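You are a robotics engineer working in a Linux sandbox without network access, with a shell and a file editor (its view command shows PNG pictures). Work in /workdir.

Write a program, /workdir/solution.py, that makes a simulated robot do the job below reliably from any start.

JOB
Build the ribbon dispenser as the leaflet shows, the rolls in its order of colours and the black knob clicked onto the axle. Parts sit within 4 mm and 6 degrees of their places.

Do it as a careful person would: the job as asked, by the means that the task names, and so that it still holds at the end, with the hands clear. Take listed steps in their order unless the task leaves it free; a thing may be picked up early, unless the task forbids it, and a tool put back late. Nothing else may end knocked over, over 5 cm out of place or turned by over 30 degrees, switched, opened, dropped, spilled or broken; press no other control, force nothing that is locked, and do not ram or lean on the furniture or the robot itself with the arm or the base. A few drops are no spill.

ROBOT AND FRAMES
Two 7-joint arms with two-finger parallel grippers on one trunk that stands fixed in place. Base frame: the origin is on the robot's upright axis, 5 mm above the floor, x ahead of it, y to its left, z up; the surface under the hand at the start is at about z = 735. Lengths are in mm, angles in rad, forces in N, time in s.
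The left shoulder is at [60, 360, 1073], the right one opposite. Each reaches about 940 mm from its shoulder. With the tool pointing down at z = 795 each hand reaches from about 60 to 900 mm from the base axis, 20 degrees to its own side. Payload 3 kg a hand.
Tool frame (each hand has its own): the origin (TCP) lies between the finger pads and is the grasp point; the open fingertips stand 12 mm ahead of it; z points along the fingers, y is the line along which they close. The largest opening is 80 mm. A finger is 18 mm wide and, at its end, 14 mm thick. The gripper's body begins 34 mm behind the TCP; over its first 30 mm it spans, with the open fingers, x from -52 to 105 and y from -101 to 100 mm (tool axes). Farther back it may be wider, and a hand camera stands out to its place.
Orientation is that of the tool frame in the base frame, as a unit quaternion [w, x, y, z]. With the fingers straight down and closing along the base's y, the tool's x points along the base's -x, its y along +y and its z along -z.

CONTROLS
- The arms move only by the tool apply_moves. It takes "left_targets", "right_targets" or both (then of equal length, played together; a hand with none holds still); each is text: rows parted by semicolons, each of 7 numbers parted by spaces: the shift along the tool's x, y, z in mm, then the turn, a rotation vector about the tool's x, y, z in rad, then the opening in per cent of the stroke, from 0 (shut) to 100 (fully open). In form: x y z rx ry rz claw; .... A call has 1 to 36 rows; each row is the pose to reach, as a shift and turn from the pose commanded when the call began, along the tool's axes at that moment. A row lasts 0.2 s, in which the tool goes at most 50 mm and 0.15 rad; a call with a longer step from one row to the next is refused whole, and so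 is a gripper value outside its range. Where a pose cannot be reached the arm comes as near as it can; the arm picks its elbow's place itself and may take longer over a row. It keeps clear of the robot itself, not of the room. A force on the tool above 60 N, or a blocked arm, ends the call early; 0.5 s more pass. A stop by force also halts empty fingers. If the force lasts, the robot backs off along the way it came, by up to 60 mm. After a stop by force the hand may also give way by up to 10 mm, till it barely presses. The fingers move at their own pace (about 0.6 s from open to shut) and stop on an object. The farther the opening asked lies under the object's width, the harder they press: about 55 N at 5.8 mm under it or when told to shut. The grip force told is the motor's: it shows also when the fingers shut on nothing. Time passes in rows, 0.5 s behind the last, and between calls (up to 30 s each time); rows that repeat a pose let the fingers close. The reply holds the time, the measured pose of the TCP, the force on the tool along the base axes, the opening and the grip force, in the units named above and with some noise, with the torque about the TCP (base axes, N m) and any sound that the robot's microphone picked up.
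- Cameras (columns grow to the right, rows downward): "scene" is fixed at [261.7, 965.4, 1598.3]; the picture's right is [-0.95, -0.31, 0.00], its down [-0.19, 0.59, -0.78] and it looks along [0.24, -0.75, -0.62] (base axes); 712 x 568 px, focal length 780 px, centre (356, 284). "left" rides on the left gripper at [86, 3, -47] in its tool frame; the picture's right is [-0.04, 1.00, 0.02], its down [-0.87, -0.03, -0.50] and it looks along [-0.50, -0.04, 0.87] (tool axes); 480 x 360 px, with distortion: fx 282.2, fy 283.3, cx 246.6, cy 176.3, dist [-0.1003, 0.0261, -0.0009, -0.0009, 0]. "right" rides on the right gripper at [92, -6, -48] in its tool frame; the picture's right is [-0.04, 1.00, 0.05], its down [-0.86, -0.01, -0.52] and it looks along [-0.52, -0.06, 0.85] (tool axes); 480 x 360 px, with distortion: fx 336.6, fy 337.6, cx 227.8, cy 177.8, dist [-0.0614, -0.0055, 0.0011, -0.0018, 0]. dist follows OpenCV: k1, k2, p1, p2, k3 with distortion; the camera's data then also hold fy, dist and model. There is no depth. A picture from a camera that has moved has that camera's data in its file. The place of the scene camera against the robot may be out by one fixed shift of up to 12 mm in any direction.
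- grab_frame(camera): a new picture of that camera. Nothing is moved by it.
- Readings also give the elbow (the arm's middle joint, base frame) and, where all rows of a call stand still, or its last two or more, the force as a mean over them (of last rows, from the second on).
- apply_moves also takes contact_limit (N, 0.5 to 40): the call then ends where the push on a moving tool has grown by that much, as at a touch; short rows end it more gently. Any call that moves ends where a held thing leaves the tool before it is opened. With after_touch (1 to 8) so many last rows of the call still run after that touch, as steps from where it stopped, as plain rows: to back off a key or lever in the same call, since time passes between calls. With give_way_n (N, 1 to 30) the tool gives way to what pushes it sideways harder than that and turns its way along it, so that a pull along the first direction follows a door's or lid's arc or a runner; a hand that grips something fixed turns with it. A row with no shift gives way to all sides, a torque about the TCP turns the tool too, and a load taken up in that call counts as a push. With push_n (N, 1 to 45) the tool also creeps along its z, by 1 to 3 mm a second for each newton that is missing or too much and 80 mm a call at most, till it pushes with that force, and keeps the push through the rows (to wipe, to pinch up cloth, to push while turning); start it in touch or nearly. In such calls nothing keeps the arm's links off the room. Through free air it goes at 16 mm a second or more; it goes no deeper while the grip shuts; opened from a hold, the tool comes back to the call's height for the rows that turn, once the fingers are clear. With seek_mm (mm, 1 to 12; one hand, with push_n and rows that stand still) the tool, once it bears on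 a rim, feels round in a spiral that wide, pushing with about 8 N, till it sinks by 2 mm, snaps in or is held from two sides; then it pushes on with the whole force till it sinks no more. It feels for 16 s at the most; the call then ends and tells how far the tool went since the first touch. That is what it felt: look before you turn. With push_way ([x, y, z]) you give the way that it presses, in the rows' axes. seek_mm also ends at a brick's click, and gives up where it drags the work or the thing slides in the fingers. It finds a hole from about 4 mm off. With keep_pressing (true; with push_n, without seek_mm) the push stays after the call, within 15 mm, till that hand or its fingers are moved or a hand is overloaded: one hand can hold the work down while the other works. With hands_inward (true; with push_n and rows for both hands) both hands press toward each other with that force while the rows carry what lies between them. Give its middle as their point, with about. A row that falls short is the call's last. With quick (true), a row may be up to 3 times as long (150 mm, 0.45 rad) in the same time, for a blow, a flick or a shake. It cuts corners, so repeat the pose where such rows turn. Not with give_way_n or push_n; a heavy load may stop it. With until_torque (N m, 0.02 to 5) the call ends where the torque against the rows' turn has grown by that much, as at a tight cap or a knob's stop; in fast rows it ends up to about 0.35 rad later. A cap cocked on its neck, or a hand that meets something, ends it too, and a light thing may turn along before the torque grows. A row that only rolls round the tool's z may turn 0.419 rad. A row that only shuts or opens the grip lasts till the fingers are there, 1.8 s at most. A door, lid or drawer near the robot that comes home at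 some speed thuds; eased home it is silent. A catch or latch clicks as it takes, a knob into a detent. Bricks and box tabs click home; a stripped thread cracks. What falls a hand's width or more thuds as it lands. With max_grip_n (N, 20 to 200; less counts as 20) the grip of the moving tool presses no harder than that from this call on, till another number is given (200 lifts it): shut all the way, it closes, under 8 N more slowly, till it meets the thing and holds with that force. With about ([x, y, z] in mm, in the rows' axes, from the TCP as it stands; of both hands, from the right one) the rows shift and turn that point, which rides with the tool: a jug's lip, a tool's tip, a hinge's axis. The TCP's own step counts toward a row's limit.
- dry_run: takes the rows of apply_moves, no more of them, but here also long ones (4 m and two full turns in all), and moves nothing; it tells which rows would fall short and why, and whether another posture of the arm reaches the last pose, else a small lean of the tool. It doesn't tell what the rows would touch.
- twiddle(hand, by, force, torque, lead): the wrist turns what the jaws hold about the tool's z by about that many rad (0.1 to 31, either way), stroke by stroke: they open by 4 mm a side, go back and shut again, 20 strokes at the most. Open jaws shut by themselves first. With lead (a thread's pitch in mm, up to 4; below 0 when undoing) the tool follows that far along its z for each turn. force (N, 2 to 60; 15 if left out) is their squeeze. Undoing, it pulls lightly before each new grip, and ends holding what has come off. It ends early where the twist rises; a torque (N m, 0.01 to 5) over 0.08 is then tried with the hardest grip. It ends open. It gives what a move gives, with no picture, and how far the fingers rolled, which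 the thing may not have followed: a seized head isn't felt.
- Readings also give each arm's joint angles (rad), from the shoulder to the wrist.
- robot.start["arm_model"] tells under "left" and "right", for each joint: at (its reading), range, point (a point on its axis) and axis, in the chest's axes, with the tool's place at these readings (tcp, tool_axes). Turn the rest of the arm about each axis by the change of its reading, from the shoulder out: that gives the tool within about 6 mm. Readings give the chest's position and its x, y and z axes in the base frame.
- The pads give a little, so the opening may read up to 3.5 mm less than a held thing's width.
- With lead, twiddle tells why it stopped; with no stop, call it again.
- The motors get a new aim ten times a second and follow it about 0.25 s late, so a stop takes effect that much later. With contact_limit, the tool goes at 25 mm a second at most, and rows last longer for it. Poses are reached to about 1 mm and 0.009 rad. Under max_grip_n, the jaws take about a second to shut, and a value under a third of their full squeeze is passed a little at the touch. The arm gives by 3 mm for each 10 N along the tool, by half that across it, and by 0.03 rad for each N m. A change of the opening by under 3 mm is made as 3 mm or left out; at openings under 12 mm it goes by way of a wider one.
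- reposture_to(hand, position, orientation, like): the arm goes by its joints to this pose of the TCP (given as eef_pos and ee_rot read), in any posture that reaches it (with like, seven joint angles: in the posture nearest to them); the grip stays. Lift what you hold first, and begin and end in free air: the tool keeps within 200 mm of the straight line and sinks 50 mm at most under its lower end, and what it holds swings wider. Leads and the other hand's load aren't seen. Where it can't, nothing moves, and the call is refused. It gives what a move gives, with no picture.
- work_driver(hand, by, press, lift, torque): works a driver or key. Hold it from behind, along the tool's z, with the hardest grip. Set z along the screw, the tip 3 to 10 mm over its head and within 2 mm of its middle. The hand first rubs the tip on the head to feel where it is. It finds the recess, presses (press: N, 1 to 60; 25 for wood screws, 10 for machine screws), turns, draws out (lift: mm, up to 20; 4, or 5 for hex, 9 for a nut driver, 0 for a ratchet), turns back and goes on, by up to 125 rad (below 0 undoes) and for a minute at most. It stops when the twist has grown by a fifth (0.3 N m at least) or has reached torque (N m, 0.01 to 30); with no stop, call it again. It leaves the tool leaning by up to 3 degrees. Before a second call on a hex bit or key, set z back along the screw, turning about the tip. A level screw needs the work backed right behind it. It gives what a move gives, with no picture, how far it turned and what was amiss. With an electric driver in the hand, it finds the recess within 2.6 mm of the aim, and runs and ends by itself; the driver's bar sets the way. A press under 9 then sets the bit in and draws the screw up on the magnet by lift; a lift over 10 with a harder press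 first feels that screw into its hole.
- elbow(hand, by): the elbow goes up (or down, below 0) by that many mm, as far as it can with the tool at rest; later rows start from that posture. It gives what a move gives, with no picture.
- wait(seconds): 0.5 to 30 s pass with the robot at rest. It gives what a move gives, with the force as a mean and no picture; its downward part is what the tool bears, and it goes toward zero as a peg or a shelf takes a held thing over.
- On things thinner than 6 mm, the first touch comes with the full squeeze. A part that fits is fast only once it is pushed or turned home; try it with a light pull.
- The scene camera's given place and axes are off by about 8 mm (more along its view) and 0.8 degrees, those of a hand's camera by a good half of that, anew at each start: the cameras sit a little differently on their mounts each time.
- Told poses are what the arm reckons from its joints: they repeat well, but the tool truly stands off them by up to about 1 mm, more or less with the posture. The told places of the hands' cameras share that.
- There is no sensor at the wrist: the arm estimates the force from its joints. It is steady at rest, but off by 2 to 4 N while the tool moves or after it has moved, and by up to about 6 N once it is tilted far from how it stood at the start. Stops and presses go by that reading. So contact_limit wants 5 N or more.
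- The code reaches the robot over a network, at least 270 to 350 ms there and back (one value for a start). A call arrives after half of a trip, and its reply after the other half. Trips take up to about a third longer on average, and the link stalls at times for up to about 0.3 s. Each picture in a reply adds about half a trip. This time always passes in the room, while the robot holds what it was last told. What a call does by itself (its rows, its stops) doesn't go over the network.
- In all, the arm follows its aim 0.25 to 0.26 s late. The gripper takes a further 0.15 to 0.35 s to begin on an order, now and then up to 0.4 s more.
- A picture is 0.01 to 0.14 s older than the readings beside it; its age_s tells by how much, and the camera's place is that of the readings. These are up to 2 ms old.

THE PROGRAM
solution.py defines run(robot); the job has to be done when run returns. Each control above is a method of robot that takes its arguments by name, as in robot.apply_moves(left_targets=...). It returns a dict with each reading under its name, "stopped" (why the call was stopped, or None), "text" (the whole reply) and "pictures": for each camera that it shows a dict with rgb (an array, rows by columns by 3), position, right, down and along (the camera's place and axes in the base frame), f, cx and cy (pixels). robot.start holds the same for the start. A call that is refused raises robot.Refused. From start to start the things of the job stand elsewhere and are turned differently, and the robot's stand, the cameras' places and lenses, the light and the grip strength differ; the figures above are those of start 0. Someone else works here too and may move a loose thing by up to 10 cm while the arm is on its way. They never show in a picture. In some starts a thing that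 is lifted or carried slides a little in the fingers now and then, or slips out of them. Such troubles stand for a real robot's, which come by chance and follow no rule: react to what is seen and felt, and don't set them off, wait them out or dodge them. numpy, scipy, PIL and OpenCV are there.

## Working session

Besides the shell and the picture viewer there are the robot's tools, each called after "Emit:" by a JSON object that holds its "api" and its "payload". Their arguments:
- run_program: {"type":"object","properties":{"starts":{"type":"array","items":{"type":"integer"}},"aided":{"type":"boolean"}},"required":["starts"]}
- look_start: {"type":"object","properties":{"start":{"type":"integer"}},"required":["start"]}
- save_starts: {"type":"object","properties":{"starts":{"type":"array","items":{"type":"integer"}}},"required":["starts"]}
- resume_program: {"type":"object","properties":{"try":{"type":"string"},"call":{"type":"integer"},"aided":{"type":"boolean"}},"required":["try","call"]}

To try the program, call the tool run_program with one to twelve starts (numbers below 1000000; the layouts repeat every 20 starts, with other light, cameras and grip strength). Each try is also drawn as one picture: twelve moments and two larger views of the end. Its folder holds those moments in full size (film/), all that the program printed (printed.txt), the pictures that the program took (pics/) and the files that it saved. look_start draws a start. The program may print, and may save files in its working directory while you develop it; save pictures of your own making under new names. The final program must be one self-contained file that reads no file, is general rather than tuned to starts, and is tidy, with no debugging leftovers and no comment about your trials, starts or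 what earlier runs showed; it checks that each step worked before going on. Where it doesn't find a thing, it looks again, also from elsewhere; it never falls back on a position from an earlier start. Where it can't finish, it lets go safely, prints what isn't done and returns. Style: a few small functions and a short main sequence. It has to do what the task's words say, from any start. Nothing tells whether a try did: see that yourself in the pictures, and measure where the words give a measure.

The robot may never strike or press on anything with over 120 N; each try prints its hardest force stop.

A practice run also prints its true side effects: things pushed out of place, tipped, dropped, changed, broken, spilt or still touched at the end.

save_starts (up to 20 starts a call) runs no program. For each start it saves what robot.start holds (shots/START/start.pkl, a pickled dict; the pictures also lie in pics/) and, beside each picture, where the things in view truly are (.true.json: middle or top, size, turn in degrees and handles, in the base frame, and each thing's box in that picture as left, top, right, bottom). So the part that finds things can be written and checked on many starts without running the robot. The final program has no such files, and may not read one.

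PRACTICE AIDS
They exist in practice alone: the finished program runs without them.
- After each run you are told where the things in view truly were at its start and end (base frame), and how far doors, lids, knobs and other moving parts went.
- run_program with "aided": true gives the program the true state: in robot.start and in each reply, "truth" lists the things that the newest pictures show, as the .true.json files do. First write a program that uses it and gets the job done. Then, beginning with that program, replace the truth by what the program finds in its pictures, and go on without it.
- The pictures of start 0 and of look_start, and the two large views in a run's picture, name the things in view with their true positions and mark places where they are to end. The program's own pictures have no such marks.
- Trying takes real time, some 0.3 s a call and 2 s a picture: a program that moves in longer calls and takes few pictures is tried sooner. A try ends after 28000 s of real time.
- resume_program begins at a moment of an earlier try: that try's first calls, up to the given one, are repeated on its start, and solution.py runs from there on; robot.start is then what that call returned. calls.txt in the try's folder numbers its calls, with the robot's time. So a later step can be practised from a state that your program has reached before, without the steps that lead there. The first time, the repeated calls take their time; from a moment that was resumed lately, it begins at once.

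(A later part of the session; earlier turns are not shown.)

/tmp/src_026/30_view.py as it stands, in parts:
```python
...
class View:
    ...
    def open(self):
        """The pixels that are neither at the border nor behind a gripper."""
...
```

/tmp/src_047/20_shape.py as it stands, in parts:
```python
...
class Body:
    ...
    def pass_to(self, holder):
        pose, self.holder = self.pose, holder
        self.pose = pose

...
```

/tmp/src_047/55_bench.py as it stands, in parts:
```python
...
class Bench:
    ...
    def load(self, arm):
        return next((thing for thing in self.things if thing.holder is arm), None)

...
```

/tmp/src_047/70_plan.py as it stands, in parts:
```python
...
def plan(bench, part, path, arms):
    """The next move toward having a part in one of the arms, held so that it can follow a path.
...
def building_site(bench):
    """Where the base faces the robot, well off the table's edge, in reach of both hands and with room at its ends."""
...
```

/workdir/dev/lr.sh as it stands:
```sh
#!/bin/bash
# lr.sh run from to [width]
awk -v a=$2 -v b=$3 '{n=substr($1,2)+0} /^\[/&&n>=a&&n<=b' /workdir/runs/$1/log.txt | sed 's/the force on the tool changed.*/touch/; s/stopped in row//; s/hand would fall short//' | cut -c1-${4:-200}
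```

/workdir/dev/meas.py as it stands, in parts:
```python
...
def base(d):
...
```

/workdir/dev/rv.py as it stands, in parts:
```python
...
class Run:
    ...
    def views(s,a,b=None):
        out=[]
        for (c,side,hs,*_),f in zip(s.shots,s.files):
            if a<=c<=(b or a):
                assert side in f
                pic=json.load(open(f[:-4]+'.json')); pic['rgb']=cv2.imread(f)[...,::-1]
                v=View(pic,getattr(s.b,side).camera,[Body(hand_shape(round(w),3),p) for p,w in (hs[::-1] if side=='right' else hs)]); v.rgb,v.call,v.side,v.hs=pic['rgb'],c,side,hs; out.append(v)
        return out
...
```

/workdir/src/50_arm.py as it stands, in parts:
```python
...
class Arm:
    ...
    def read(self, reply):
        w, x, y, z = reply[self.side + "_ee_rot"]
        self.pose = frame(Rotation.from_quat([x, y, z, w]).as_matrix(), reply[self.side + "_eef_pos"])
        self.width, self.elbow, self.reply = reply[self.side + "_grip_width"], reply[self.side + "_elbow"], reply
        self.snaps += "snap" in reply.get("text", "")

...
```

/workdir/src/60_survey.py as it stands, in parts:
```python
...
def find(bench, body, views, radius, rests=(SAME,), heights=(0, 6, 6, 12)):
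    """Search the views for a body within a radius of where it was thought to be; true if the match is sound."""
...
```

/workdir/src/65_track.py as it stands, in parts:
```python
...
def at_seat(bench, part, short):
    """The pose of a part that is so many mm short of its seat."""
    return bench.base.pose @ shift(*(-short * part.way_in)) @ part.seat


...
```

Emit:
{"api": "run_program", "payload": {"starts": [160,161,180,172,175,177], "aided": true}}

```text
start 160: the program ran to its end; ended at 1657 s after 845 calls; force stops 0; side effects: pressed on wallx- with the arm or base; picture: runs/048_start160/film.png
truly, at the start (base frame, mm): ribbon dispenser base middle [602.0, 1.0, 749.0], turned -5.0 degrees; ribbon roll middle [639.0, 200.0, 763.0], turned 11.0 degrees; ribbon roll middle [540.0, 291.0, 765.0], turned -144.0 degrees; ribbon roll middle [537.0, 340.0, 765.0], turned -148.0 degrees; ribbon roll middle [543.0, 243.0, 765.0], turned -144.0 degrees; ribbon roll middle [645.0, 322.0, 765.0], turned -144.0 degrees; ribbon roll middle [648.0, 274.0, 765.0], turned -148.0 degrees; wooden cheek middle [665.0, -319.0, 779.0], turned 74.0 degrees; wooden cheek middle [645.0, -390.0, 779.0], turned 74.0 degrees; steel axle middle [557.0, -339.0, 752.0], turned 164.0 degrees; wooden rail middle [445.0, -380.0, 750.0], turned -107.0 degrees; black end knob middle [584.0, -369.0, 748.0], turned -49.0 degrees; parts board middle [592.0, 283.0, 747.0], turned -86.0 degrees; parts board middle [576.0, -342.0, 744.0], turned -106.0 degrees
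truly, at the end (base frame, mm): ribbon dispenser base middle [614.0, 4.0, 749.0], turned -95.0 degrees; ribbon roll middle [627.0, 64.0, 768.0], turned 175.0 degrees; ribbon roll middle [625.0, 38.0, 769.0], turned -5.0 degrees; ribbon roll middle [623.0, 14.0, 769.0], turned 175.0 degrees; ribbon roll middle [621.0, -10.0, 769.0], turned 175.0 degrees; ribbon roll middle [618.0, -33.0, 769.0], turned -5.0 degrees; ribbon roll middle [616.0, -58.0, 769.0], turned -5.0 degrees; wooden cheek middle [629.0, 82.0, 782.0], turned -95.0 degrees; wooden cheek middle [615.0, -76.0, 782.0], turned 85.0 degrees; steel axle middle [622.0, 1.0, 768.0], turned 175.0 degrees; wooden rail middle [622.0, 3.0, 816.0], turned -95.0 degrees; parts board middle [577.0, -342.0, 744.0], turned -106.0 degrees; parts board middle [592.0, 283.0, 747.0], turned -86.0 degrees
Trying again, as the right arm fell short (stopped in row 2 (right hand): the arm was blocked (forearm on something outside); the commanded pose is now the measured one).
Trying again, as the right arm fell short (stopped in row 1 (right hand): the arm was blocked (forearm on something outside); the commanded pose is now the measured one).
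Trying again, as the right arm fell short (stopped in row 2 (right hand): the arm was blocked; the commanded pose is now the measured one).
The ribbon dispenser is built.

start 161: the program ran to its end; ended at 1751 s after 855 calls; force stops 0; side effects: none; picture: runs/048_start161/film.png
truly, at the start (base frame, mm): ribbon dispenser base middle [622.0, -62.0, 745.0], turned -94.0 degrees; ribbon roll middle [572.0, 289.0, 762.0], turned -6.0 degrees; ribbon roll middle [673.0, 205.0, 762.0], turned -6.0 degrees; ribbon roll middle [678.0, 254.0, 762.0], turned -6.0 degrees; ribbon roll middle [568.0, 240.0, 762.0], turned -6.0 degrees; ribbon roll middle [668.0, 156.0, 762.0], turned -6.0 degrees; ribbon roll middle [563.0, 191.0, 762.0], turned -6.0 degrees; wooden cheek middle [713.0, -307.0, 776.0], turned 116.0 degrees; wooden cheek middle [749.0, -354.0, 776.0], turned 116.0 degrees; steel axle middle [639.0, -359.0, 748.0], turned -176.0 degrees; wooden rail middle [570.0, -438.0, 747.0], turned 115.0 degrees; black end knob middle [584.0, -241.0, 739.0], turned -9.0 degrees; parts board middle [665.0, -363.0, 741.0], turned -64.0 degrees; parts board middle [618.0, 223.0, 743.0], turned -96.0 degrees
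truly, at the end (base frame, mm): ribbon dispenser base middle [616.0, -39.0, 745.0], turned -90.0 degrees; ribbon roll middle [624.0, 22.0, 765.0], turned -180.0 degrees; ribbon roll middle [624.0, -2.0, 766.0], turned 0.0 degrees; ribbon roll middle [624.0, -26.0, 766.0], turned 0.0 degrees; ribbon roll middle [624.0, -52.0, 766.0], turned 0.0 degrees; ribbon roll middle [624.0, -75.0, 766.0], turned 0.0 degrees; ribbon roll middle [624.0, -100.0, 766.0], turned -180.0 degrees; wooden cheek middle [623.0, 42.0, 780.0], turned -90.0 degrees; wooden cheek middle [625.0, -119.0, 780.0], turned 90.0 degrees; steel axle middle [623.0, -40.0, 765.0], turned -180.0 degrees; wooden rail middle [624.0, -39.0, 814.0], turned 91.0 degrees; black end knob middle [623.0, 56.0, 765.0], turned 0.0 degrees; parts board middle [618.0, 223.0, 743.0], turned -96.0 degrees; parts board middle [666.0, -363.0, 741.0], turned -64.0 degrees
Trying again, as the left arm fell short (stopped in row 8 (left hand): the held thing left the tool; the commanded pose is now the measured one).
The ribbon dispenser is built.

start 180: the program did not end by itself; ended at 276 s after 118 calls; force stops 0; side effects: none; picture: runs/048_start180/film.png
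truly, at the start (base frame, mm): ribbon dispenser base middle [602.0, 1.0, 749.0], turned -5.0 degrees; ribbon roll middle [639.0, 200.0, 763.0], turned 11.0 degrees; ribbon roll middle [540.0, 291.0, 765.0], turned -144.0 degrees; ribbon roll middle [537.0, 340.0, 765.0], turned -148.0 degrees; ribbon roll middle [543.0, 243.0, 765.0], turned -144.0 degrees; ribbon roll middle [645.0, 322.0, 765.0], turned -144.0 degrees; ribbon roll middle [648.0, 274.0, 765.0], turned -148.0 degrees; wooden cheek middle [665.0, -319.0, 779.0], turned 74.0 degrees; wooden cheek middle [645.0, -390.0, 779.0], turned 74.0 degrees; steel axle middle [557.0, -339.0, 752.0], turned 164.0 degrees; wooden rail middle [444.0, -380.0, 749.0], turned -106.0 degrees; black end knob middle [584.0, -369.0, 748.0], turned -49.0 degrees; parts board middle [592.0, 283.0, 747.0], turned -86.0 degrees; parts board middle [576.0, -342.0, 744.0], turned -106.0 degrees; leaflet middle [935.0, 36.0, 867.0], turned -90.0 degrees
truly, at the end (base frame, mm): ribbon dispenser base middle [602.0, 1.0, 749.0], turned -5.0 degrees; ribbon roll middle [639.0, 200.0, 763.0], turned 11.0 degrees; ribbon roll middle [540.0, 291.0, 765.0], turned -144.0 degrees; ribbon roll middle [537.0, 340.0, 765.0], turned -148.0 degrees; ribbon roll middle [543.0, 243.0, 765.0], turned -144.0 degrees; ribbon roll middle [645.0, 322.0, 765.0], turned -144.0 degrees; ribbon roll middle [648.0, 274.0, 765.0], turned -148.0 degrees; wooden cheek middle [665.0, -319.0, 779.0], turned 74.0 degrees; wooden cheek middle [645.0, -390.0, 779.0], turned 74.0 degrees; steel axle middle [557.0, -339.0, 752.0], turned 164.0 degrees; wooden rail middle [444.0, -380.0, 749.0], turned -106.0 degrees; black end knob middle [584.0, -369.0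, 748.0], turned -49.0 degrees; parts board middle [576.0, -342.0, 744.0], turned -106.0 degrees; parts board middle [592.0, 283.0, 747.0], turned -86.0 degrees

start 172: the program ran to its end; ended at 1654 s after 826 calls; force stops 0; side effects: none; picture: runs/048_start172/film.png
truly, at the start (base frame, mm): ribbon dispenser base middle [572.0, -11.0, 747.0], turned 168.0 degrees; ribbon roll middle [577.0, 374.0, 764.0], turned 59.0 degrees; ribbon roll middle [557.0, 278.0, 764.0], turned -6.0 degrees; ribbon roll middle [567.0, 326.0, 764.0], turned 164.0 degrees; ribbon roll middle [668.0, 281.0, 764.0], turned -114.0 degrees; ribbon roll middle [656.0, 205.0, 762.0], turned -13.0 degrees; ribbon roll middle [678.0, 329.0, 764.0], turned -66.0 degrees; wooden cheek middle [711.0, -288.0, 778.0], turned 87.0 degrees; wooden cheek middle [707.0, -364.0, 778.0], turned 87.0 degrees; steel axle middle [608.0, -344.0, 749.0], turned -142.0 degrees; wooden rail middle [499.0, -279.0, 748.0], turned 100.0 degrees; black end knob middle [748.0, -172.0, 741.0], turned -34.0 degrees; parts board middle [615.0, 304.0, 745.0], turned -101.0 degrees; parts board middle [628.0, -331.0, 742.0], turned -93.0 degrees
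truly, at the end (base frame, mm): ribbon dispenser base middle [625.0, 3.0, 747.0], turned -90.0 degrees; ribbon roll middle [633.0, 63.0, 768.0], turned 0.0 degrees; ribbon roll middle [633.0, 39.0, 768.0], turned 180.0 degrees; ribbon roll middle [632.0, 15.0, 768.0], turned 180.0 degrees; ribbon roll middle [632.0, -10.0, 768.0], turned 0.0 degrees; ribbon roll middle [632.0, -33.0, 767.0], turned 180.0 degrees; ribbon roll middle [632.0, -59.0, 768.0], turned 0.0 degrees; wooden cheek middle [633.0, 84.0, 782.0], turned -90.0 degrees; wooden cheek middle [633.0, -77.0, 781.0], turned 90.0 degrees; steel axle middle [633.0, 2.0, 767.0], turned -180.0 degrees; wooden rail middle [633.0, 3.0, 816.0], turned 90.0 degrees; black end knob middle [633.0, 98.0, 767.0], turned 0.0 degrees; parts board middle [615.0, 304.0, 745.0], turned -101.0 degrees; parts board middle [628.0, -331.0, 742.0], turned -93.0 degrees
The ribbon dispenser is built.

start 175: the program ran to its end; ended at 1644 s after 787 calls; force stops 0; side effects: none; picture: runs/048_start175/film.png
truly, at the start (base frame, mm): ribbon dispenser base middle [657.0, -37.0, 763.0], turned -77.0 degrees; ribbon roll middle [640.0, 272.0, 780.0], turned 166.0 degrees; ribbon roll middle [629.0, 224.0, 780.0], turned 166.0 degrees; ribbon roll middle [553.0, 368.0, 780.0], turned 166.0 degrees; ribbon roll middle [541.0, 321.0, 780.0], turned 166.0 degrees; ribbon roll middle [652.0, 319.0, 780.0], turned -14.0 degrees; ribbon roll middle [530.0, 273.0, 780.0], turned -14.0 degrees; wooden cheek middle [689.0, -253.0, 794.0], turned 98.0 degrees; wooden cheek middle [698.0, -327.0, 794.0], turned 97.0 degrees; steel axle middle [597.0, -316.0, 767.0], turned -172.0 degrees; wooden rail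 middle [490.0, -247.0, 766.0], turned -77.0 degrees; black end knob middle [662.0, -454.0, 757.0], turned 121.0 degrees; parts board middle [616.0, -310.0, 758.0], turned -82.0 degrees; parts board middle [588.0, 297.0, 761.0], turned -104.0 degrees
truly, at the end (base frame, mm): ribbon dispenser base middle [605.0, -6.0, 763.0], turned -89.0 degrees; ribbon roll middle [612.0, 54.0, 783.0], turned 1.0 degrees; ribbon roll middle [612.0, 30.0, 784.0], turned 1.0 degrees; ribbon roll middle [612.0, 6.0, 784.0], turned 1.0 degrees; ribbon roll middle [613.0, -19.0, 784.0], turned 1.0 degrees; ribbon roll middle [613.0, -42.0, 784.0], turned -180.0 degrees; ribbon roll middle [613.0, -68.0, 784.0], turned -179.0 degrees; wooden cheek middle [611.0, 74.0, 797.0], turned -89.0 degrees; wooden cheek middle [614.0, -86.0, 797.0], turned 91.0 degrees; steel axle middle [612.0, -7.0, 783.0], turned -179.0 degrees; wooden rail middle [612.0, -5.0, 831.0], turned 91.0 degrees; black end knob middle [611.0, 88.0, 783.0], turned -179.0 degrees; parts board middle [590.0, 296.0, 761.0], turned -104.0 degrees; parts board middle [615.0, -310.0, 758.0], turned -82.0 degrees
Trying again, as the base has slipped in the fingers.
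Trying again, as the base has slipped in the fingers.
The ribbon dispenser is built.

start 177: the program ran to its end; ended at 1392 s after 670 calls; force stops 0; side effects: none; picture: runs/048_start177/film.png
truly, at the start (base frame, mm): ribbon dispenser base middle [670.0, -72.0, 746.0], turned 136.0 degrees; ribbon roll middle [660.0, 186.0, 763.0], turned 168.0 degrees; ribbon roll middle [666.0, 235.0, 763.0], turned 170.0 degrees; ribbon roll middle [567.0, 322.0, 763.0], turned 176.0 degrees; ribbon roll middle [672.0, 284.0, 763.0], turned 169.0 degrees; ribbon roll middle [555.0, 224.0, 763.0], turned 140.0 degrees; ribbon roll middle [561.0, 273.0, 763.0], turned 144.0 degrees; wooden cheek middle [737.0, -315.0, 777.0], turned 74.0 degrees; wooden cheek middle [717.0, -388.0, 777.0], turned -105.0 degrees; steel axle middle [619.0, -350.0, 749.0], turned 172.0 degrees; wooden rail middle [538.0, -299.0, 749.0], turned -132.0 degrees; black end knob middle [645.0, -419.0, 745.0], turned -85.0 degrees; parts board middle [611.0, 254.0, 744.0], turned -97.0 degrees; parts board middle [647.0, -339.0, 741.0], turned -106.0 degrees
truly, at the end (base frame, mm): ribbon dispenser base middle [637.0, -27.0, 746.0], turned -85.0 degrees; ribbon roll middle [640.0, 35.0, 766.0], turned -175.0 degrees; ribbon roll middle [642.0, 10.0, 767.0], turned -175.0 degrees; ribbon roll middle [644.0, -15.0, 767.0], turned 5.0 degrees; ribbon roll middle [646.0, -39.0, 767.0], turned -176.0 degrees; ribbon roll middle [648.0, -64.0, 767.0], turned 5.0 degrees; ribbon roll middle [650.0, -89.0, 767.0], turned -175.0 degrees; wooden cheek middle [638.0, 54.0, 780.0], turned 95.0 degrees; wooden cheek middle [652.0, -107.0, 780.0], turned -85.0 degrees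; steel axle middle [645.0, -28.0, 766.0], turned -175.0 degrees; wooden rail middle [645.0, -26.0, 815.0], turned -85.0 degrees; black end knob middle [637.0, 68.0, 766.0], turned 5.0 degrees; parts board middle [611.0, 254.0, 744.0], turned -97.0 degrees; parts board middle [647.0, -339.0, 741.0], turned -106.0 degrees
The ribbon dispenser is built.
```

```bash
cd /workdir; cp -r src /tmp/src_048; ls runs/048_start180; cat runs/048_start180/printed.txt; tail -4 runs/048_start180/calls.txt; cut -c1-150 runs/048_start180/log.txt | tail; free -m; cat /sys/fs/cgroup/memory.max /sys/fs/cgroup/memory.events /sys/fs/cgroup/memory.peak 2>/dev/null; df -h /workdir /tmp | cat; dmesg 2>/dev/null | tail -5
```

```text
calls.txt
film
film.png
log.txt
pics
printed.txt
solution.py
115 271.4 s apply_moves
116 272.5 s apply_moves
117 274.3 s reposture_to
118 275.7 s wait
[103 210s] find yellow roll s1.03 e[-0.4 -1.4  0.8] True 230 0.32 [536.6 338.6 765.8] [ 0.06 -1.    0.02]
[103 210s] find green roll s1.03 e[-0.3 -0.3  0.8] True 230 0.32 [542.7 242.7 765.8] [ 0.06 -1.    0.02]
[103 210s] find red roll s1.05 e[-0.8 -0.5  0.7] True 230 0.38 [644.2 321.5 765.7] [ 0.06 -1.    0.01]
[103 210s] find blue roll s1.03 e[-0.4 -0.3  0.6] True 230 0.33 [647.6 273.7 765.6] [-0.06  1.   -0.  ]
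[114 250s] find rail s0.92 e[ 0.3 -0.1  0.4] True 230 0.69 [ 444.3 -380.1  749.4] [-0.28 -0.96  0.  ]
[114 250s] find knob s0.98 e[-0.4  0.1  0.8] True 230 0.54 [ 583.6 -368.9  748.8] [-0.02 -0.01 -1.  ]
[114 250s] find axle s0.84 e[-0.1 -0.1 -2.8] True 230 0.61 [ 556.9 -339.1  749.2] [-0.27 -0.96  0.03]
[114 250s] find left cheek s0.88 e[-0.4  0.2 -0.7] True 230 0.51 [ 664.6 -318.8  773.2] [-0.27 -0.96 -0.  ]
[114 250s] find right cheek s0.88 e[-0.8 -0.4 -0.4] True 230 0.50 [ 644.2 -390.4  773.5] [-0.27 -0.96  0.  ]
[118 276s] checkpoint
               total        used        free      shared  buff/cache   available
Mem:            3984         376        3488          13         372        3608
Swap:              0           0           0
Filesystem      Size  Used Avail Use% Mounted on
/dev/vda        252G  7.5G   74G  10% /
/dev/vda        252G  7.5G   74G  10% /
```

```bash
cd /workdir && grep -n "wall" runs/048_start160/log.txt; grep -E "ELBOW|plan|TROUBLE|leant|REFUSED|checkpoint" runs/048_start160/log.txt | tail -50 | cut -c1-230; dev/lr.sh 048_start175 110 230 200
```

```text
3:[28 42s] wall 841.00 -1.50 0.51
4:[28 42s] wall -697.00 -2.50 0.70
10:[83 160s] wall 844.00 -2.00 0.51
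11:[83 160s] wall -691.00 -2.50 0.70
[734 1468s]    ELBOW reposture_to 139.78 [333.9, -535.1, 1108.0] [679.1, -139.2, 797.0] [2.337, -1.358, -1.97]
[735 1469s]    ELBOW apply_moves 132.17 [322.0, -542.2, 1143.8] [679.3, -139.1, 862.2] [2.285, -1.269, -1.869]
[736 1470s]    ELBOW reposture_to 128.28 [322.1, -546.1, 1135.1] [679.2, -138.7, 862.4] [2.274, -1.304, -1.848]
[737 1472s]    ELBOW apply_moves 115.68 [305.8, -558.0, 1158.1] [670.6, -152.2, 908.5] [2.203, -1.253, -1.747]
[738 1473s]    ELBOW reposture_to 111.70 [306.1, -562.0, 1148.9] [670.3, -152.1, 909.2] [2.196, -1.288, -1.73]
[739 1474s]    ELBOW apply_moves 94.83 [285.8, -578.0, 1162.9] [653.3, -177.5, 936.2] [2.11, -1.262, -1.646]
[740 1475s]    ELBOW reposture_to 91.88 [287.1, -581.0, 1152.9] [653.5, -178.5, 936.0] [2.105, -1.3, -1.63]
[741 1476s]    ELBOW apply_moves 80.03 [267.2, -592.0, 1172.0] [636.5, -204.3, 963.8] [2.03, -1.257, -1.553]
[742 1477s]    ELBOW reposture_to 77.00 [268.9, -595.1, 1162.2] [636.0, -204.1, 963.5] [2.032, -1.293, -1.539]
[743 1479s]    ELBOW apply_moves 67.14 [248.9, -604.1, 1180.1] [618.6, -230.1, 990.6] [1.96, -1.253, -1.466]
[744 1480s]    ELBOW reposture_to 67.14 [248.9, -604.1, 1180.1] [618.7, -230.0, 990.7] [1.96, -1.253, -1.466]
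[745 1481s]    ELBOW apply_moves 66.05 [242.2, -604.9, 1187.9] [612.0, -237.6, 1002.8] [1.939, -1.232, -1.436]
[745 1481s]    move: {} the right forearm leant on something, up to 25 N | hardest press of base, trunk or arm so far: 119 N | stops so far: 5 | stopped in row 2 (right hand): the arm was blocked; =measured r[-2.    1.2   0.3  -0.
[746 1483s]    ELBOW reposture_to 73.58 [233.9, -597.0, 1216.1] [609.1, -235.4, 1008.2] [1.923, -1.133, -1.456]
[746 1483s]    move: {'hand': 'right', 'position': [410.0, -365.0, 1100.0], 'orientation': [-0.04361938736533588, 0.0, 0.9990482215818577, 0.0], 'like': [0.25, -0.6, -0.22, 2.55, -0.12, 1.3, 0.12]} the right forearm leant on somet
[748 1488s]    ELBOW apply_moves 67.80 [238.9, -603.0, 1198.1] [609.5, -236.4, 1006.5] [1.93, -1.201, -1.436]
[748 1488s]    move: {} the right forearm leant on something, up to 41 N | hardest press of base, trunk or arm so far: 119 N | stops so far: 6 l[-0.2  -0.4  -0.1   0.02  0.06  0.11][633.  10. 878.]
[751 1493s]    ELBOW apply_moves 67.80 [238.9, -603.0, 1198.1] [609.6, -236.3, 1006.4] [1.93, -1.201, -1.436]
[751 1493s]    move: {} the right forearm leant on something, up to 7 N | hardest press of base, trunk or arm so far: 119 N | stops so far: 6 l[ 0.    1.1   0.8   0.05  0.12 -0.07][618.  15. 879.]
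[754 1497s]    ELBOW apply_moves 67.80 [238.9, -603.0, 1198.1] [609.6, -236.4, 1006.5] [1.93, -1.201, -1.436]
[754 1497s]    move: {} the right forearm leant on something, up to 5 N | hardest press of base, trunk or arm so far: 119 N | stops so far: 6 l[-0.3  -1.1   0.   -0.03 -0.07  0.08][637.  21. 877.]
[756 1504s]    ELBOW apply_moves 67.80 [238.9, -603.0, 1198.1] [609.6, -236.1, 1006.4] [1.93, -1.199, -1.436]
[756 1504s]    move: {} the right forearm leant on something, up to 16 N | hardest press of base, trunk or arm so far: 119 N | stops so far: 6 l[-0.3  -0.1   0.3   0.15 -0.12 -0.08][ 550.  335. 1100.]
[757 1506s]    ELBOW reposture_to 67.80 [238.9, -603.0, 1198.1] [609.6, -236.2, 1006.4] [1.93, -1.199, -1.436]
[757 1506s]    move: {'hand': 'left', 'position': [410.0, 365.0, 1100.0], 'orientation': [-0.04361938736533588, 0.0, 0.9990482215818577, 0.0], 'like': [-0.25, -0.6, 0.22, 2.55, 0.12, 1.3, -0.12]} the right forearm leant on somethi
[758 1507s]    ELBOW reposture_to 73.48 [234.0, -597.1, 1215.0] [609.2, -235.4, 1008.4] [1.923, -1.138, -1.452]
[758 1507s]    move: {'hand': 'right', 'position': [609.1, -235.4, 1008.2], 'orientation': [0.10697326002707214, -0.3209197800812164, 0.9407648381820083, 0.02299425215535195], 'like': [1.48, -1.199, -0.986, 2.161, -1.278, 1.269, 0
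[759 1508s]    ELBOW apply_moves 72.22 [225.7, -598.0, 1222.9] [602.0, -247.6, 1019.8] [1.894, -1.114, -1.421]
[759 1508s]    move: {} the right forearm leant on something, up to 10 N | hardest press of base, trunk or arm so far: 119 N | stops so far: 6 r[-1.7   0.7  -0.1  -0.08 -0.26  0.02][ 602. -248. 1020.]
[760 1510s]    ELBOW reposture_to 77.12 [221.1, -592.9, 1236.0] [601.9, -248.0, 1019.7] [1.885, -1.066, -1.435]
[761 1511s]    ELBOW apply_moves 74.77 [213.0, -594.9, 1240.9] [596.9, -256.0, 1027.9] [1.855, -1.054, -1.41]
[761 1511s]    move: {} the right forearm leant on something, up to 24 N | hardest press of base, trunk or arm so far: 119 N | stops so far: 7 | stopped in row 2 (right hand): the arm was blocked; =measured r[-1.4   1.5  -1.   -0.
[762 1513s]    ELBOW reposture_to 87.33 [203.2, -581.9, 1265.0] [595.5, -256.3, 1032.5] [1.829, -0.958, -1.421]
[762 1513s]    move: {'hand': 'right', 'position': [410.0, -365.0, 1100.0], 'orientation': [-0.04361938736533588, 0.0, 0.9990482215818577, 0.0], 'like': [0.25, -0.6, -0.22, 2.55, -0.12, 1.3, 0.12]} the right forearm leant on somet
[763 1514s]    ELBOW apply_moves 87.33 [203.2, -581.9, 1265.0] [595.0, -256.0, 1032.7] [1.829, -0.958, -1.419]
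[765 1516s]    ELBOW apply_moves 87.33 [203.2, -581.9, 1265.0] [595.0, -256.4, 1032.8] [1.829, -0.958, -1.419]
[767 1519s]    ELBOW apply_moves 87.33 [203.2, -581.9, 1265.0] [595.3, -256.0, 1032.6] [1.829, -0.956, -1.421]
[769 1521s]    ELBOW apply_moves 87.33 [203.2, -581.9, 1265.0] [595.6, -256.1, 1032.4] [1.829, -0.958, -1.421]
[771 1523s]    ELBOW apply_moves 87.33 [203.2, -581.9, 1265.0] [595.6, -256.3, 1032.4] [1.829, -0.956, -1.421]
[773 1526s]    ELBOW apply_moves 87.33 [203.2, -581.9, 1265.0] [595.5, -256.0, 1032.6] [1.829, -0.956, -1.421]
[774 1528s]    ELBOW reposture_to 87.33 [203.2, -581.9, 1265.0] [595.4, -255.8, 1032.5] [1.829, -0.956, -1.421]
[775 1529s]    ELBOW reposture_to 94.79 [198.0, -574.2, 1276.7] [595.5, -256.5, 1032.3] [1.819, -0.904, -1.431]
[776 1531s]    ELBOW apply_moves 95.15 [155.9, -572.0, 1301.9] [562.1, -280.7, 1048.7] [1.646, -0.827, -1.319]
[776 1531s]    move: {} the right forearm leant on something, up to 55 N | hardest press of base, trunk or arm so far: 119 N | stops so far: 9 | stopped in row 2 (right hand): the arm was blocked; =measured r[-1.7   1.7   0.2  -0.
[776 1531s] TROUBLE the right arm fell short (stopped in row 2 (right hand): the arm was blocked; the commanded pose is now the measured one)
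[777 1533s]    ELBOW apply_moves 95.15 [155.9, -572.0, 1301.9] [561.9, -280.5, 1048.6] [1.646, -0.829, -1.319]
[778 1534s]    ELBOW apply_moves 95.15 [155.9, -572.0, 1301.9] [561.9, -280.5, 1048.6] [1.646, -0.829, -1.319]
[779 1535s]    ELBOW apply_moves 95.15 [155.9, -572.0, 1301.9] [561.9, -280.5, 1048.6] [1.646, -0.829, -1.319]
[808 1588s] checkpoint
[808 1588s] plan rail w20 r(683,-139,749 y75 l0 d584 r10)>r(618,-39,824 y85 l-0 d558 r10)
[115 244s] find rail s0.95 e[ 1.  -0.5  1.2] True 230 0.77 [ 491.  -247.5  767.2] [-0.22  0.98 -0.02]
[115 244s] find knob s0.96 e[ 0.5 -0.   0.4] True 230 0.73 [ 662.5 -454.   757.4] [-0.02 -0.01 -1.  ]
[115 244s] find axle s0.73 e[ 0.1  0.4 -0.7] True 230 0.58 [ 597.1 -315.6  766.3] [ 0.14 -0.99  0.  ]
[115 244s] find left cheek s0.88 e[-0.  -0.6 -0.2] True 230 0.53 [ 689.  -253.6  788.7] [-0.13  0.99  0.  ]
[115 244s] find right cheek s0.87 e[ 0.8 -0.7 -0.2] True 230 0.51 [ 698.8 -327.7  788.7] [-0.12  0.99  0.  ]
[118 266s] checkpoint
[118 266s] plan base w56 r(665,-36,773 y-257 l-0 d606 r30)>r(610,-10,773 y-270 l-0 d572 r13)
[122 278s]    follow base s0.93 e[ 0.6 -0.6  1.1] 0.83 [ 0.2 -0.4  0.   0.  -0.  -0. ]
[122 278s] pick base s0.93 e[ 0.6 -0.6  1.1] (0.42 0.02)
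[127 288s]    move: {}  5 (right hand): the held thing left the tool; =measured r[-0.1  -1.3  -0.1   0.07  0.04  0.19][665. -36. 803.]
[130 291s] TROUBLE the base has slipped in the fingers
[143 310s] find base s0.93 e[-0.1 -0.1  1.1] True 25 0.71 [664.2 -35.4 750.2] [ 0.23 -0.97 -0.  ]
[146 321s] checkpoint
[146 321s] plan base w56 l(664,-35,773 y-77 l0 d641 r1)>l(610,-10,773 y-90 l-0 d582 r-11)
[149 331s]    follow base s0.94 e[-0.5 -0.4  1.1] 0.84 [ 0.2 -0.4  0.   0.  -0.   0. ]
[149 331s] pick base s0.94 e[-0.5 -0.4  1.1] (0.48 0.01)
[156 346s]    move: {} heard: thud |  6 (left hand): the held thing left the tool; =measured l[ 0.5  -0.6   0.2   0.06  0.13 -0.02][610. -10. 880.]
[157 346s] TROUBLE the base has slipped in the fingers
[173 370s] find base s0.90 e[ 0.9 -0.3  1. ] True 25 0.70 [617.3  -9.1 750.2] [ 0.02 -1.    0.  ]
[200 418s] checkpoint
[200 418s] plan base w56 r(617,-9,773 y-269 l0 d578 r14)>r(610,-10,773 y-270 l-0 d572 r13)
[204 430s]    follow base s0.93 e[ 0.6 -0.6  1.1] 0.83 [ 0.4 -0.3  0.   0.   0.   0. ]
[204 430s] pick base s0.93 e[ 0.6 -0.6  1.1] (0.46 0.00)
[212 445s]    follow base s0.86 e[ 0.7 -0.2  0.7] 0.80 [ 0.  -0.  -0.5  0.1 -0.9  0. ]
[212 445s] grip base s0.86 e[ 0.7 -0.2  0.7] [ 0.   0.1  0.   0.5 -0.2 -0.1] 1 55.60
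[225 470s] find base s0.88 e[0.7 0.2 1.2] True 25 0.70 [610.3  -9.8 750.4] [ 0. -1. -0.]
[228 482s] checkpoint
```

```bash
cd /workdir && grep -E "ELBOW|plan|TROUBLE|leant|REFUSED|checkpoint|pick|dry" runs/048_start160/log.txt | awk -F'[[ ]' '$2>640 && $2<737' | sed "s/'position.*'like'/like/" | cut -c1-250; sed -n 665,700p runs/048_start160/calls.txt | tr '\n' ';'
```

```text
[642 1323s]    ELBOW apply_moves 138.51 [94.0, -525.9, 1351.8] [428.9, -418.5, 865.1] [1.269, -0.506, -1.504]
[643 1324s]    ELBOW reposture_to 124.50 [98.0, -540.1, 1343.1] [429.0, -418.7, 865.4] [1.318, -0.572, -1.477]
[644 1324s] pick rail s0.98 e[-0.6 -0.4  0.5] (0.44 0.04)
[645 1326s]    ELBOW reposture_to 125.71 [98.2, -538.9, 1343.1] [428.9, -418.5, 865.4] [1.316, -0.571, -1.477]
[646 1330s]    ELBOW apply_moves 100.45 [117.0, -565.0, 1321.1] [426.8, -419.2, 841.1] [1.447, -0.642, -1.677]
[646 1330s]    move: {} the right forearm leant on something, up to 127 N | hardest press of base, trunk or arm so far: 119 N | stops so far: 1 | stopped in row 2 (right hand): the arm was blocked (forearm on something outside); =measured r[-1.3   2.
[646 1330s] TROUBLE the right arm fell short (stopped in row 2 (right hand): the arm was blocked (forearm on something outside); the commanded pose is now the measured one)
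[647 1331s]    ELBOW apply_moves 100.35 [117.1, -565.1, 1320.0] [426.9, -419.1, 841.2] [1.447, -0.644, -1.677]
[648 1332s]    ELBOW apply_moves 100.55 [116.9, -564.9, 1320.9] [426.9, -419.1, 841.2] [1.447, -0.644, -1.677]
[649 1334s]    ELBOW apply_moves 100.55 [116.9, -564.9, 1320.9] [426.9, -419.1, 841.2] [1.447, -0.644, -1.677]
[650 1336s]    ELBOW elbow 138.68 [123.1, -527.0, 1346.0] [426.8, -419.0, 841.1] [1.48, -0.449, -1.895]
[651 1337s]    ELBOW apply_moves 154.25 [92.9, -510.1, 1361.0] [426.8, -419.1, 865.0] [1.218, -0.403, -1.639]
[652 1338s]    ELBOW reposture_to 150.32 [89.9, -513.9, 1358.9] [427.1, -419.2, 865.6] [1.211, -0.438, -1.569]
[683 1396s] checkpoint
[683 1396s] plan rail w20 r(428,-419,760 y73 l-18 d264 r70)>r(618,-39,826 y85 l-20 d525 r25)
[688 1403s]    ELBOW apply_moves 155.64 [95.1, -508.8, 1361.0] [428.5, -418.6, 865.9] [1.239, -0.386, -1.717]
[689 1404s]    ELBOW reposture_to 156.54 [95.0, -507.9, 1362.1] [428.7, -418.5, 865.8] [1.239, -0.382, -1.716]
[690 1404s] pick rail s0.97 e[-0.7 -0.4  0.5] (0.44 0.02)
[691 1407s]    ELBOW reposture_to 156.54 [95.0, -507.9, 1362.1] [428.7, -418.5, 865.8] [1.239, -0.382, -1.716]
[692 1409s]    ELBOW apply_moves 124.48 [164.1, -543.0, 1322.8] [428.6, -419.2, 810.6] [1.772, -0.518, -2.224]
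[693 1410s]    ELBOW elbow 138.77 [173.2, -529.1, 1329.0] [428.6, -419.4, 810.7] [1.874, -0.466, -2.367]
[694 1412s]    ELBOW apply_moves 115.63 [213.0, -554.0, 1287.0] [428.6, -419.5, 768.5] [2.044, -0.639, -2.525]
[695 1414s]    ELBOW elbow 115.63 [213.0, -554.0, 1287.0] [428.6, -419.5, 768.3] [2.044, -0.639, -2.525]
[696 1415s]    ELBOW apply_moves 113.96 [216.0, -555.8, 1282.8] [428.7, -420.0, 764.6] [2.053, -0.653, -2.536]
[697 1416s]    ELBOW elbow 113.96 [216.0, -555.8, 1282.8] [428.7, -419.8, 764.7] [2.053, -0.653, -2.536]
[698 1417s]    ELBOW apply_moves 111.81 [217.1, -558.0, 1280.0] [428.7, -419.6, 762.3] [2.059, -0.663, -2.543]
[699 1418s]    ELBOW elbow 112.70 [217.0, -557.1, 1280.2] [428.6, -419.6, 762.3] [2.059, -0.663, -2.543]
[700 1419s]    ELBOW apply_moves 106.71 [214.7, -563.0, 1276.1] [428.8, -419.7, 760.5] [2.033, -0.682, -2.513]
[701 1421s]    ELBOW apply_moves 106.66 [215.9, -563.1, 1275.8] [428.7, -419.5, 760.5] [2.033, -0.682, -2.513]
[702 1422s]    ELBOW elbow 106.66 [215.9, -563.1, 1275.8] [428.7, -419.5, 760.5] [2.033, -0.682, -2.513]
[703 1423s]    ELBOW apply_moves 110.40 [210.0, -559.1, 1284.0] [428.8, -419.3, 767.4] [2.016, -0.654, -2.492]
[704 1425s]    ELBOW elbow 125.82 [220.0, -544.1, 1290.0] [428.7, -419.3, 767.6] [2.115, -0.616, -2.609]
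[705 1426s]    ELBOW apply_moves 127.21 [203.8, -542.0, 1302.9] [427.5, -419.1, 782.4] [2.033, -0.567, -2.522]
[706 1427s]    ELBOW elbow 144.58 [214.9, -525.1, 1308.1] [428.6, -419.7, 782.8] [2.157, -0.532, -2.669]
[707 1428s]    ELBOW apply_moves 147.47 [207.8, -521.9, 1315.0] [427.7, -418.8, 790.3] [2.129, -0.501, -2.644]
[709 1430s]    ELBOW reposture_to 126.75 [193.1, -542.0, 1308.9] [428.6, -419.3, 790.1] [1.96, -0.552, -2.436]
[710 1431s]    ELBOW apply_moves 95.89 [175.0, -572.1, 1294.0] [428.7, -419.4, 790.0] [1.785, -0.656, -2.197]
[710 1431s]    move: {} the right forearm leant on something, up to 25 N | hardest press of base, trunk or arm so far: 119 N | stops so far: 2 | stopped in row 1 (right hand): the arm was blocked (forearm on something outside); =measured r[-0.6   2.6
[710 1431s] TROUBLE the right arm fell short (stopped in row 1 (right hand): the arm was blocked (forearm on something outside); the commanded pose is now the measured one)
[711 1433s]    ELBOW apply_moves 97.08 [174.9, -570.9, 1293.9] [428.7, -419.4, 790.0] [1.787, -0.656, -2.197]
[712 1434s]    ELBOW apply_moves 97.08 [174.9, -570.9, 1293.9] [428.7, -419.4, 790.0] [1.787, -0.656, -2.197]
[717 1439s]    REFUSED reposture_to it found no way there; nothing moved
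[718 1441s]    ELBOW apply_moves 141.00 [151.1, -525.9, 1338.9] [512.0, -325.4, 895.9] [1.649, -0.487, -1.913]
[719 1442s]    ELBOW reposture_to 129.84 [147.1, -536.9, 1333.0] [512.0, -325.7, 895.6] [1.621, -0.527, -1.885]
[720 1444s]    ELBOW apply_moves 127.13 [204.1, -542.1, 1303.0] [567.6, -263.3, 895.2] [1.904, -0.667, -1.941]
[721 1446s]    ELBOW reposture_to 105.39 [205.0, -563.9, 1283.1] [563.9, -259.4, 888.7] [1.871, -0.763, -1.897]
[721 1446s]    move: {'hand': 'right', like: [1.454, -0.667, -1.491, 2.435, -1.653, 0.278, -0.023]} the right forearm leant on something, up to 56 N | hardest press of base, trunk or arm so far: 119 N | stops so far: 3 | stopped (right hand): the arm
[722 1447s]    ELBOW apply_moves 129.90 [260.9, -541.8, 1255.9] [623.6, -201.4, 894.8] [2.119, -0.864, -1.943]
[723 1449s]    ELBOW reposture_to 74.86 [260.9, -596.9, 1172.9] [621.3, -198.2, 891.4] [2.011, -1.197, -1.775]
[723 1449s]    move: {'hand': 'right', like: [1.6690000000000003, -0.864, -1.493, 2.239, -1.639, 0.478, -0.026]} the right forearm leant on something, up to 35 N | hardest press of base, trunk or arm so far: 119 N | stops so far: 4 | stopped (right h
[724 1450s]    ELBOW apply_moves 127.07 [314.9, -547.0, 1153.1] [678.8, -139.3, 895.9] [2.251, -1.257, -1.796]
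[725 1452s]    ELBOW reposture_to 124.01 [315.9, -550.1, 1144.8] [678.9, -138.8, 895.1] [2.246, -1.288, -1.778]
[726 1453s]    ELBOW apply_moves 126.14 [321.2, -548.2, 1131.9] [678.1, -138.9, 865.2] [2.265, -1.316, -1.834]
[727 1454s]    ELBOW reposture_to 126.38 [319.7, -547.9, 1132.1] [678.4, -139.3, 865.5] [2.265, -1.314, -1.833]
[728 1455s]    ELBOW elbow 155.35 [322.0, -519.0, 1184.9] [678.6, -139.1, 865.5] [2.344, -1.108, -1.97]
[734 1468s]    ELBOW reposture_to 139.78 [333.9, -535.1, 1108.0] [679.1, -139.2, 797.0] [2.337, -1.358, -1.97]
[735 1469s]    ELBOW apply_moves 132.17 [322.0, -542.2, 1143.8] [679.3, -139.1, 862.2] [2.285, -1.269, -1.869]
[736 1470s]    ELBOW reposture_to 128.28 [322.1, -546.1, 1135.1] [679.2, -138.7, 862.4] [2.274, -1.304, -1.848]
665 1360.2 s apply_moves;666 1360.5 s grab_frame;667 1367.0 s apply_moves;668 1369.0 s reposture_to;669 1369.3 s dry_run;670 1371.9 s apply_moves;671 1373.2 s apply_moves;672 1373.5 s grab_frame;673 1374.0 s dry_run;674 1376.8 s apply_moves;675 1377.1 s grab_frame;676 1377.6 s dry_run;677 1380.9 s apply_moves;678 1381.9 s apply_moves;679 1382.2 s grab_frame;680 1391.4 s apply_moves;681 1392.4 s apply_moves;682 1394.2 s reposture_to;683 1395.5 s wait;684 1396.3 s dry_run;685 1399.0 s apply_moves;686 1401.0 s apply_moves;687 1402.1 s reposture_to;688 1403.4 s apply_moves;689 1404.5 s reposture_to;690 1404.8 s grab_frame;691 1406.9 s reposture_to;692 1408.6 s apply_moves;693 1410.0 s elbow;694 1412.5 s apply_moves;695 1413.6 s elbow;696 1414.8 s apply_moves;697 1415.9 s elbow;698 1417.2 s apply_moves;699 1418.3 s elbow;700 1419.3 s apply_moves;
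```

```bash
cd /workdir && python3 - <<'E'
import pickle,pprint
s=pickle.load(open('shots/0/start.pkl','rb')); pprint.pprint(s['arm_model']['right'],width=200)
E
cat > /tmp/m1.py <<'E'
exec(open('/workdir/dev/rv.py').read())
import tracemalloc
log=lambda *a:None
r=Run('047_start160'); b=r.b
def peak(name,f):
    tracemalloc.start(); t=time.time(); out=f(); print(name,tracemalloc.get_traced_memory()[1]>>20,'MB',round(time.time()-t,1)); tracemalloc.stop(); return out
site=peak('site',lambda:building_site(b)); b.base.pose=site
for p in r.parts[:8]: p.holder,p.offset=b.base,p.seat
for p,a in zip(r.parts[8:],([b.right],[b.left],[b.left])):
    p.pass_to(None); peak(p.name,lambda:plan(b,p,[at_seat(b,p,o) for o in np.linspace(p.lead,15,2+int(p.lead/20))],a))
vs=r.views(1,28); p=r.parts[0]
peak('find',lambda:find(b,p,vs,600,p.rests))
peak('find',lambda:find(b,p,vs,600,p.rests))
E
python3 /tmp/m1.py
```

```text
{'at': [0.2536, -0.15603, 0.08988, 2.28795, 0.01641, 1.00932, 0.33371],
 'axis': [[0.0, 0.0, 1.0], [-0.2509, 0.968, 0.0], [-0.1504, -0.039, 0.9879], [-0.3357, 0.9419, -0.0139], [0.7997, 0.2772, -0.5326], [-0.3275, 0.9448, -0.0001], [-0.0002, -0.0002, -1.0]],
 'point': [[60.0, -360.0, 0.0], [60.0, -360.0, 0.0], [12.5, -372.3, 312.2], [89.2, -344.8, 324.9], [437.3, -222.7, 190.2], [437.3, -222.7, 190.2], [520.5, -193.9, 83.2]],
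 'range': [[-2.86234, 2.86234], [-1.72788, 1.72788], [-2.86234, 2.86234], [0.10472, 3.03687], [-2.86234, 2.86234], [-0.57596, 3.12414], [-3.64774, 2.07694]],
 'slides': [False, False, False, False, False, False, False],
 'tcp': [520.5, -193.9, -16.8],
 'tool_axes': [[-1.0, 0.0001, 0.0002], [0.0001, 1.0, -0.0002], [-0.0002, -0.0002, -1.0]]}
site 555 MB 10.3
axle 39 MB 1.5
knob 138 MB 3.9
rail 67 MB 4.8
find 313 MB 12.6
find 313 MB 9.3
```

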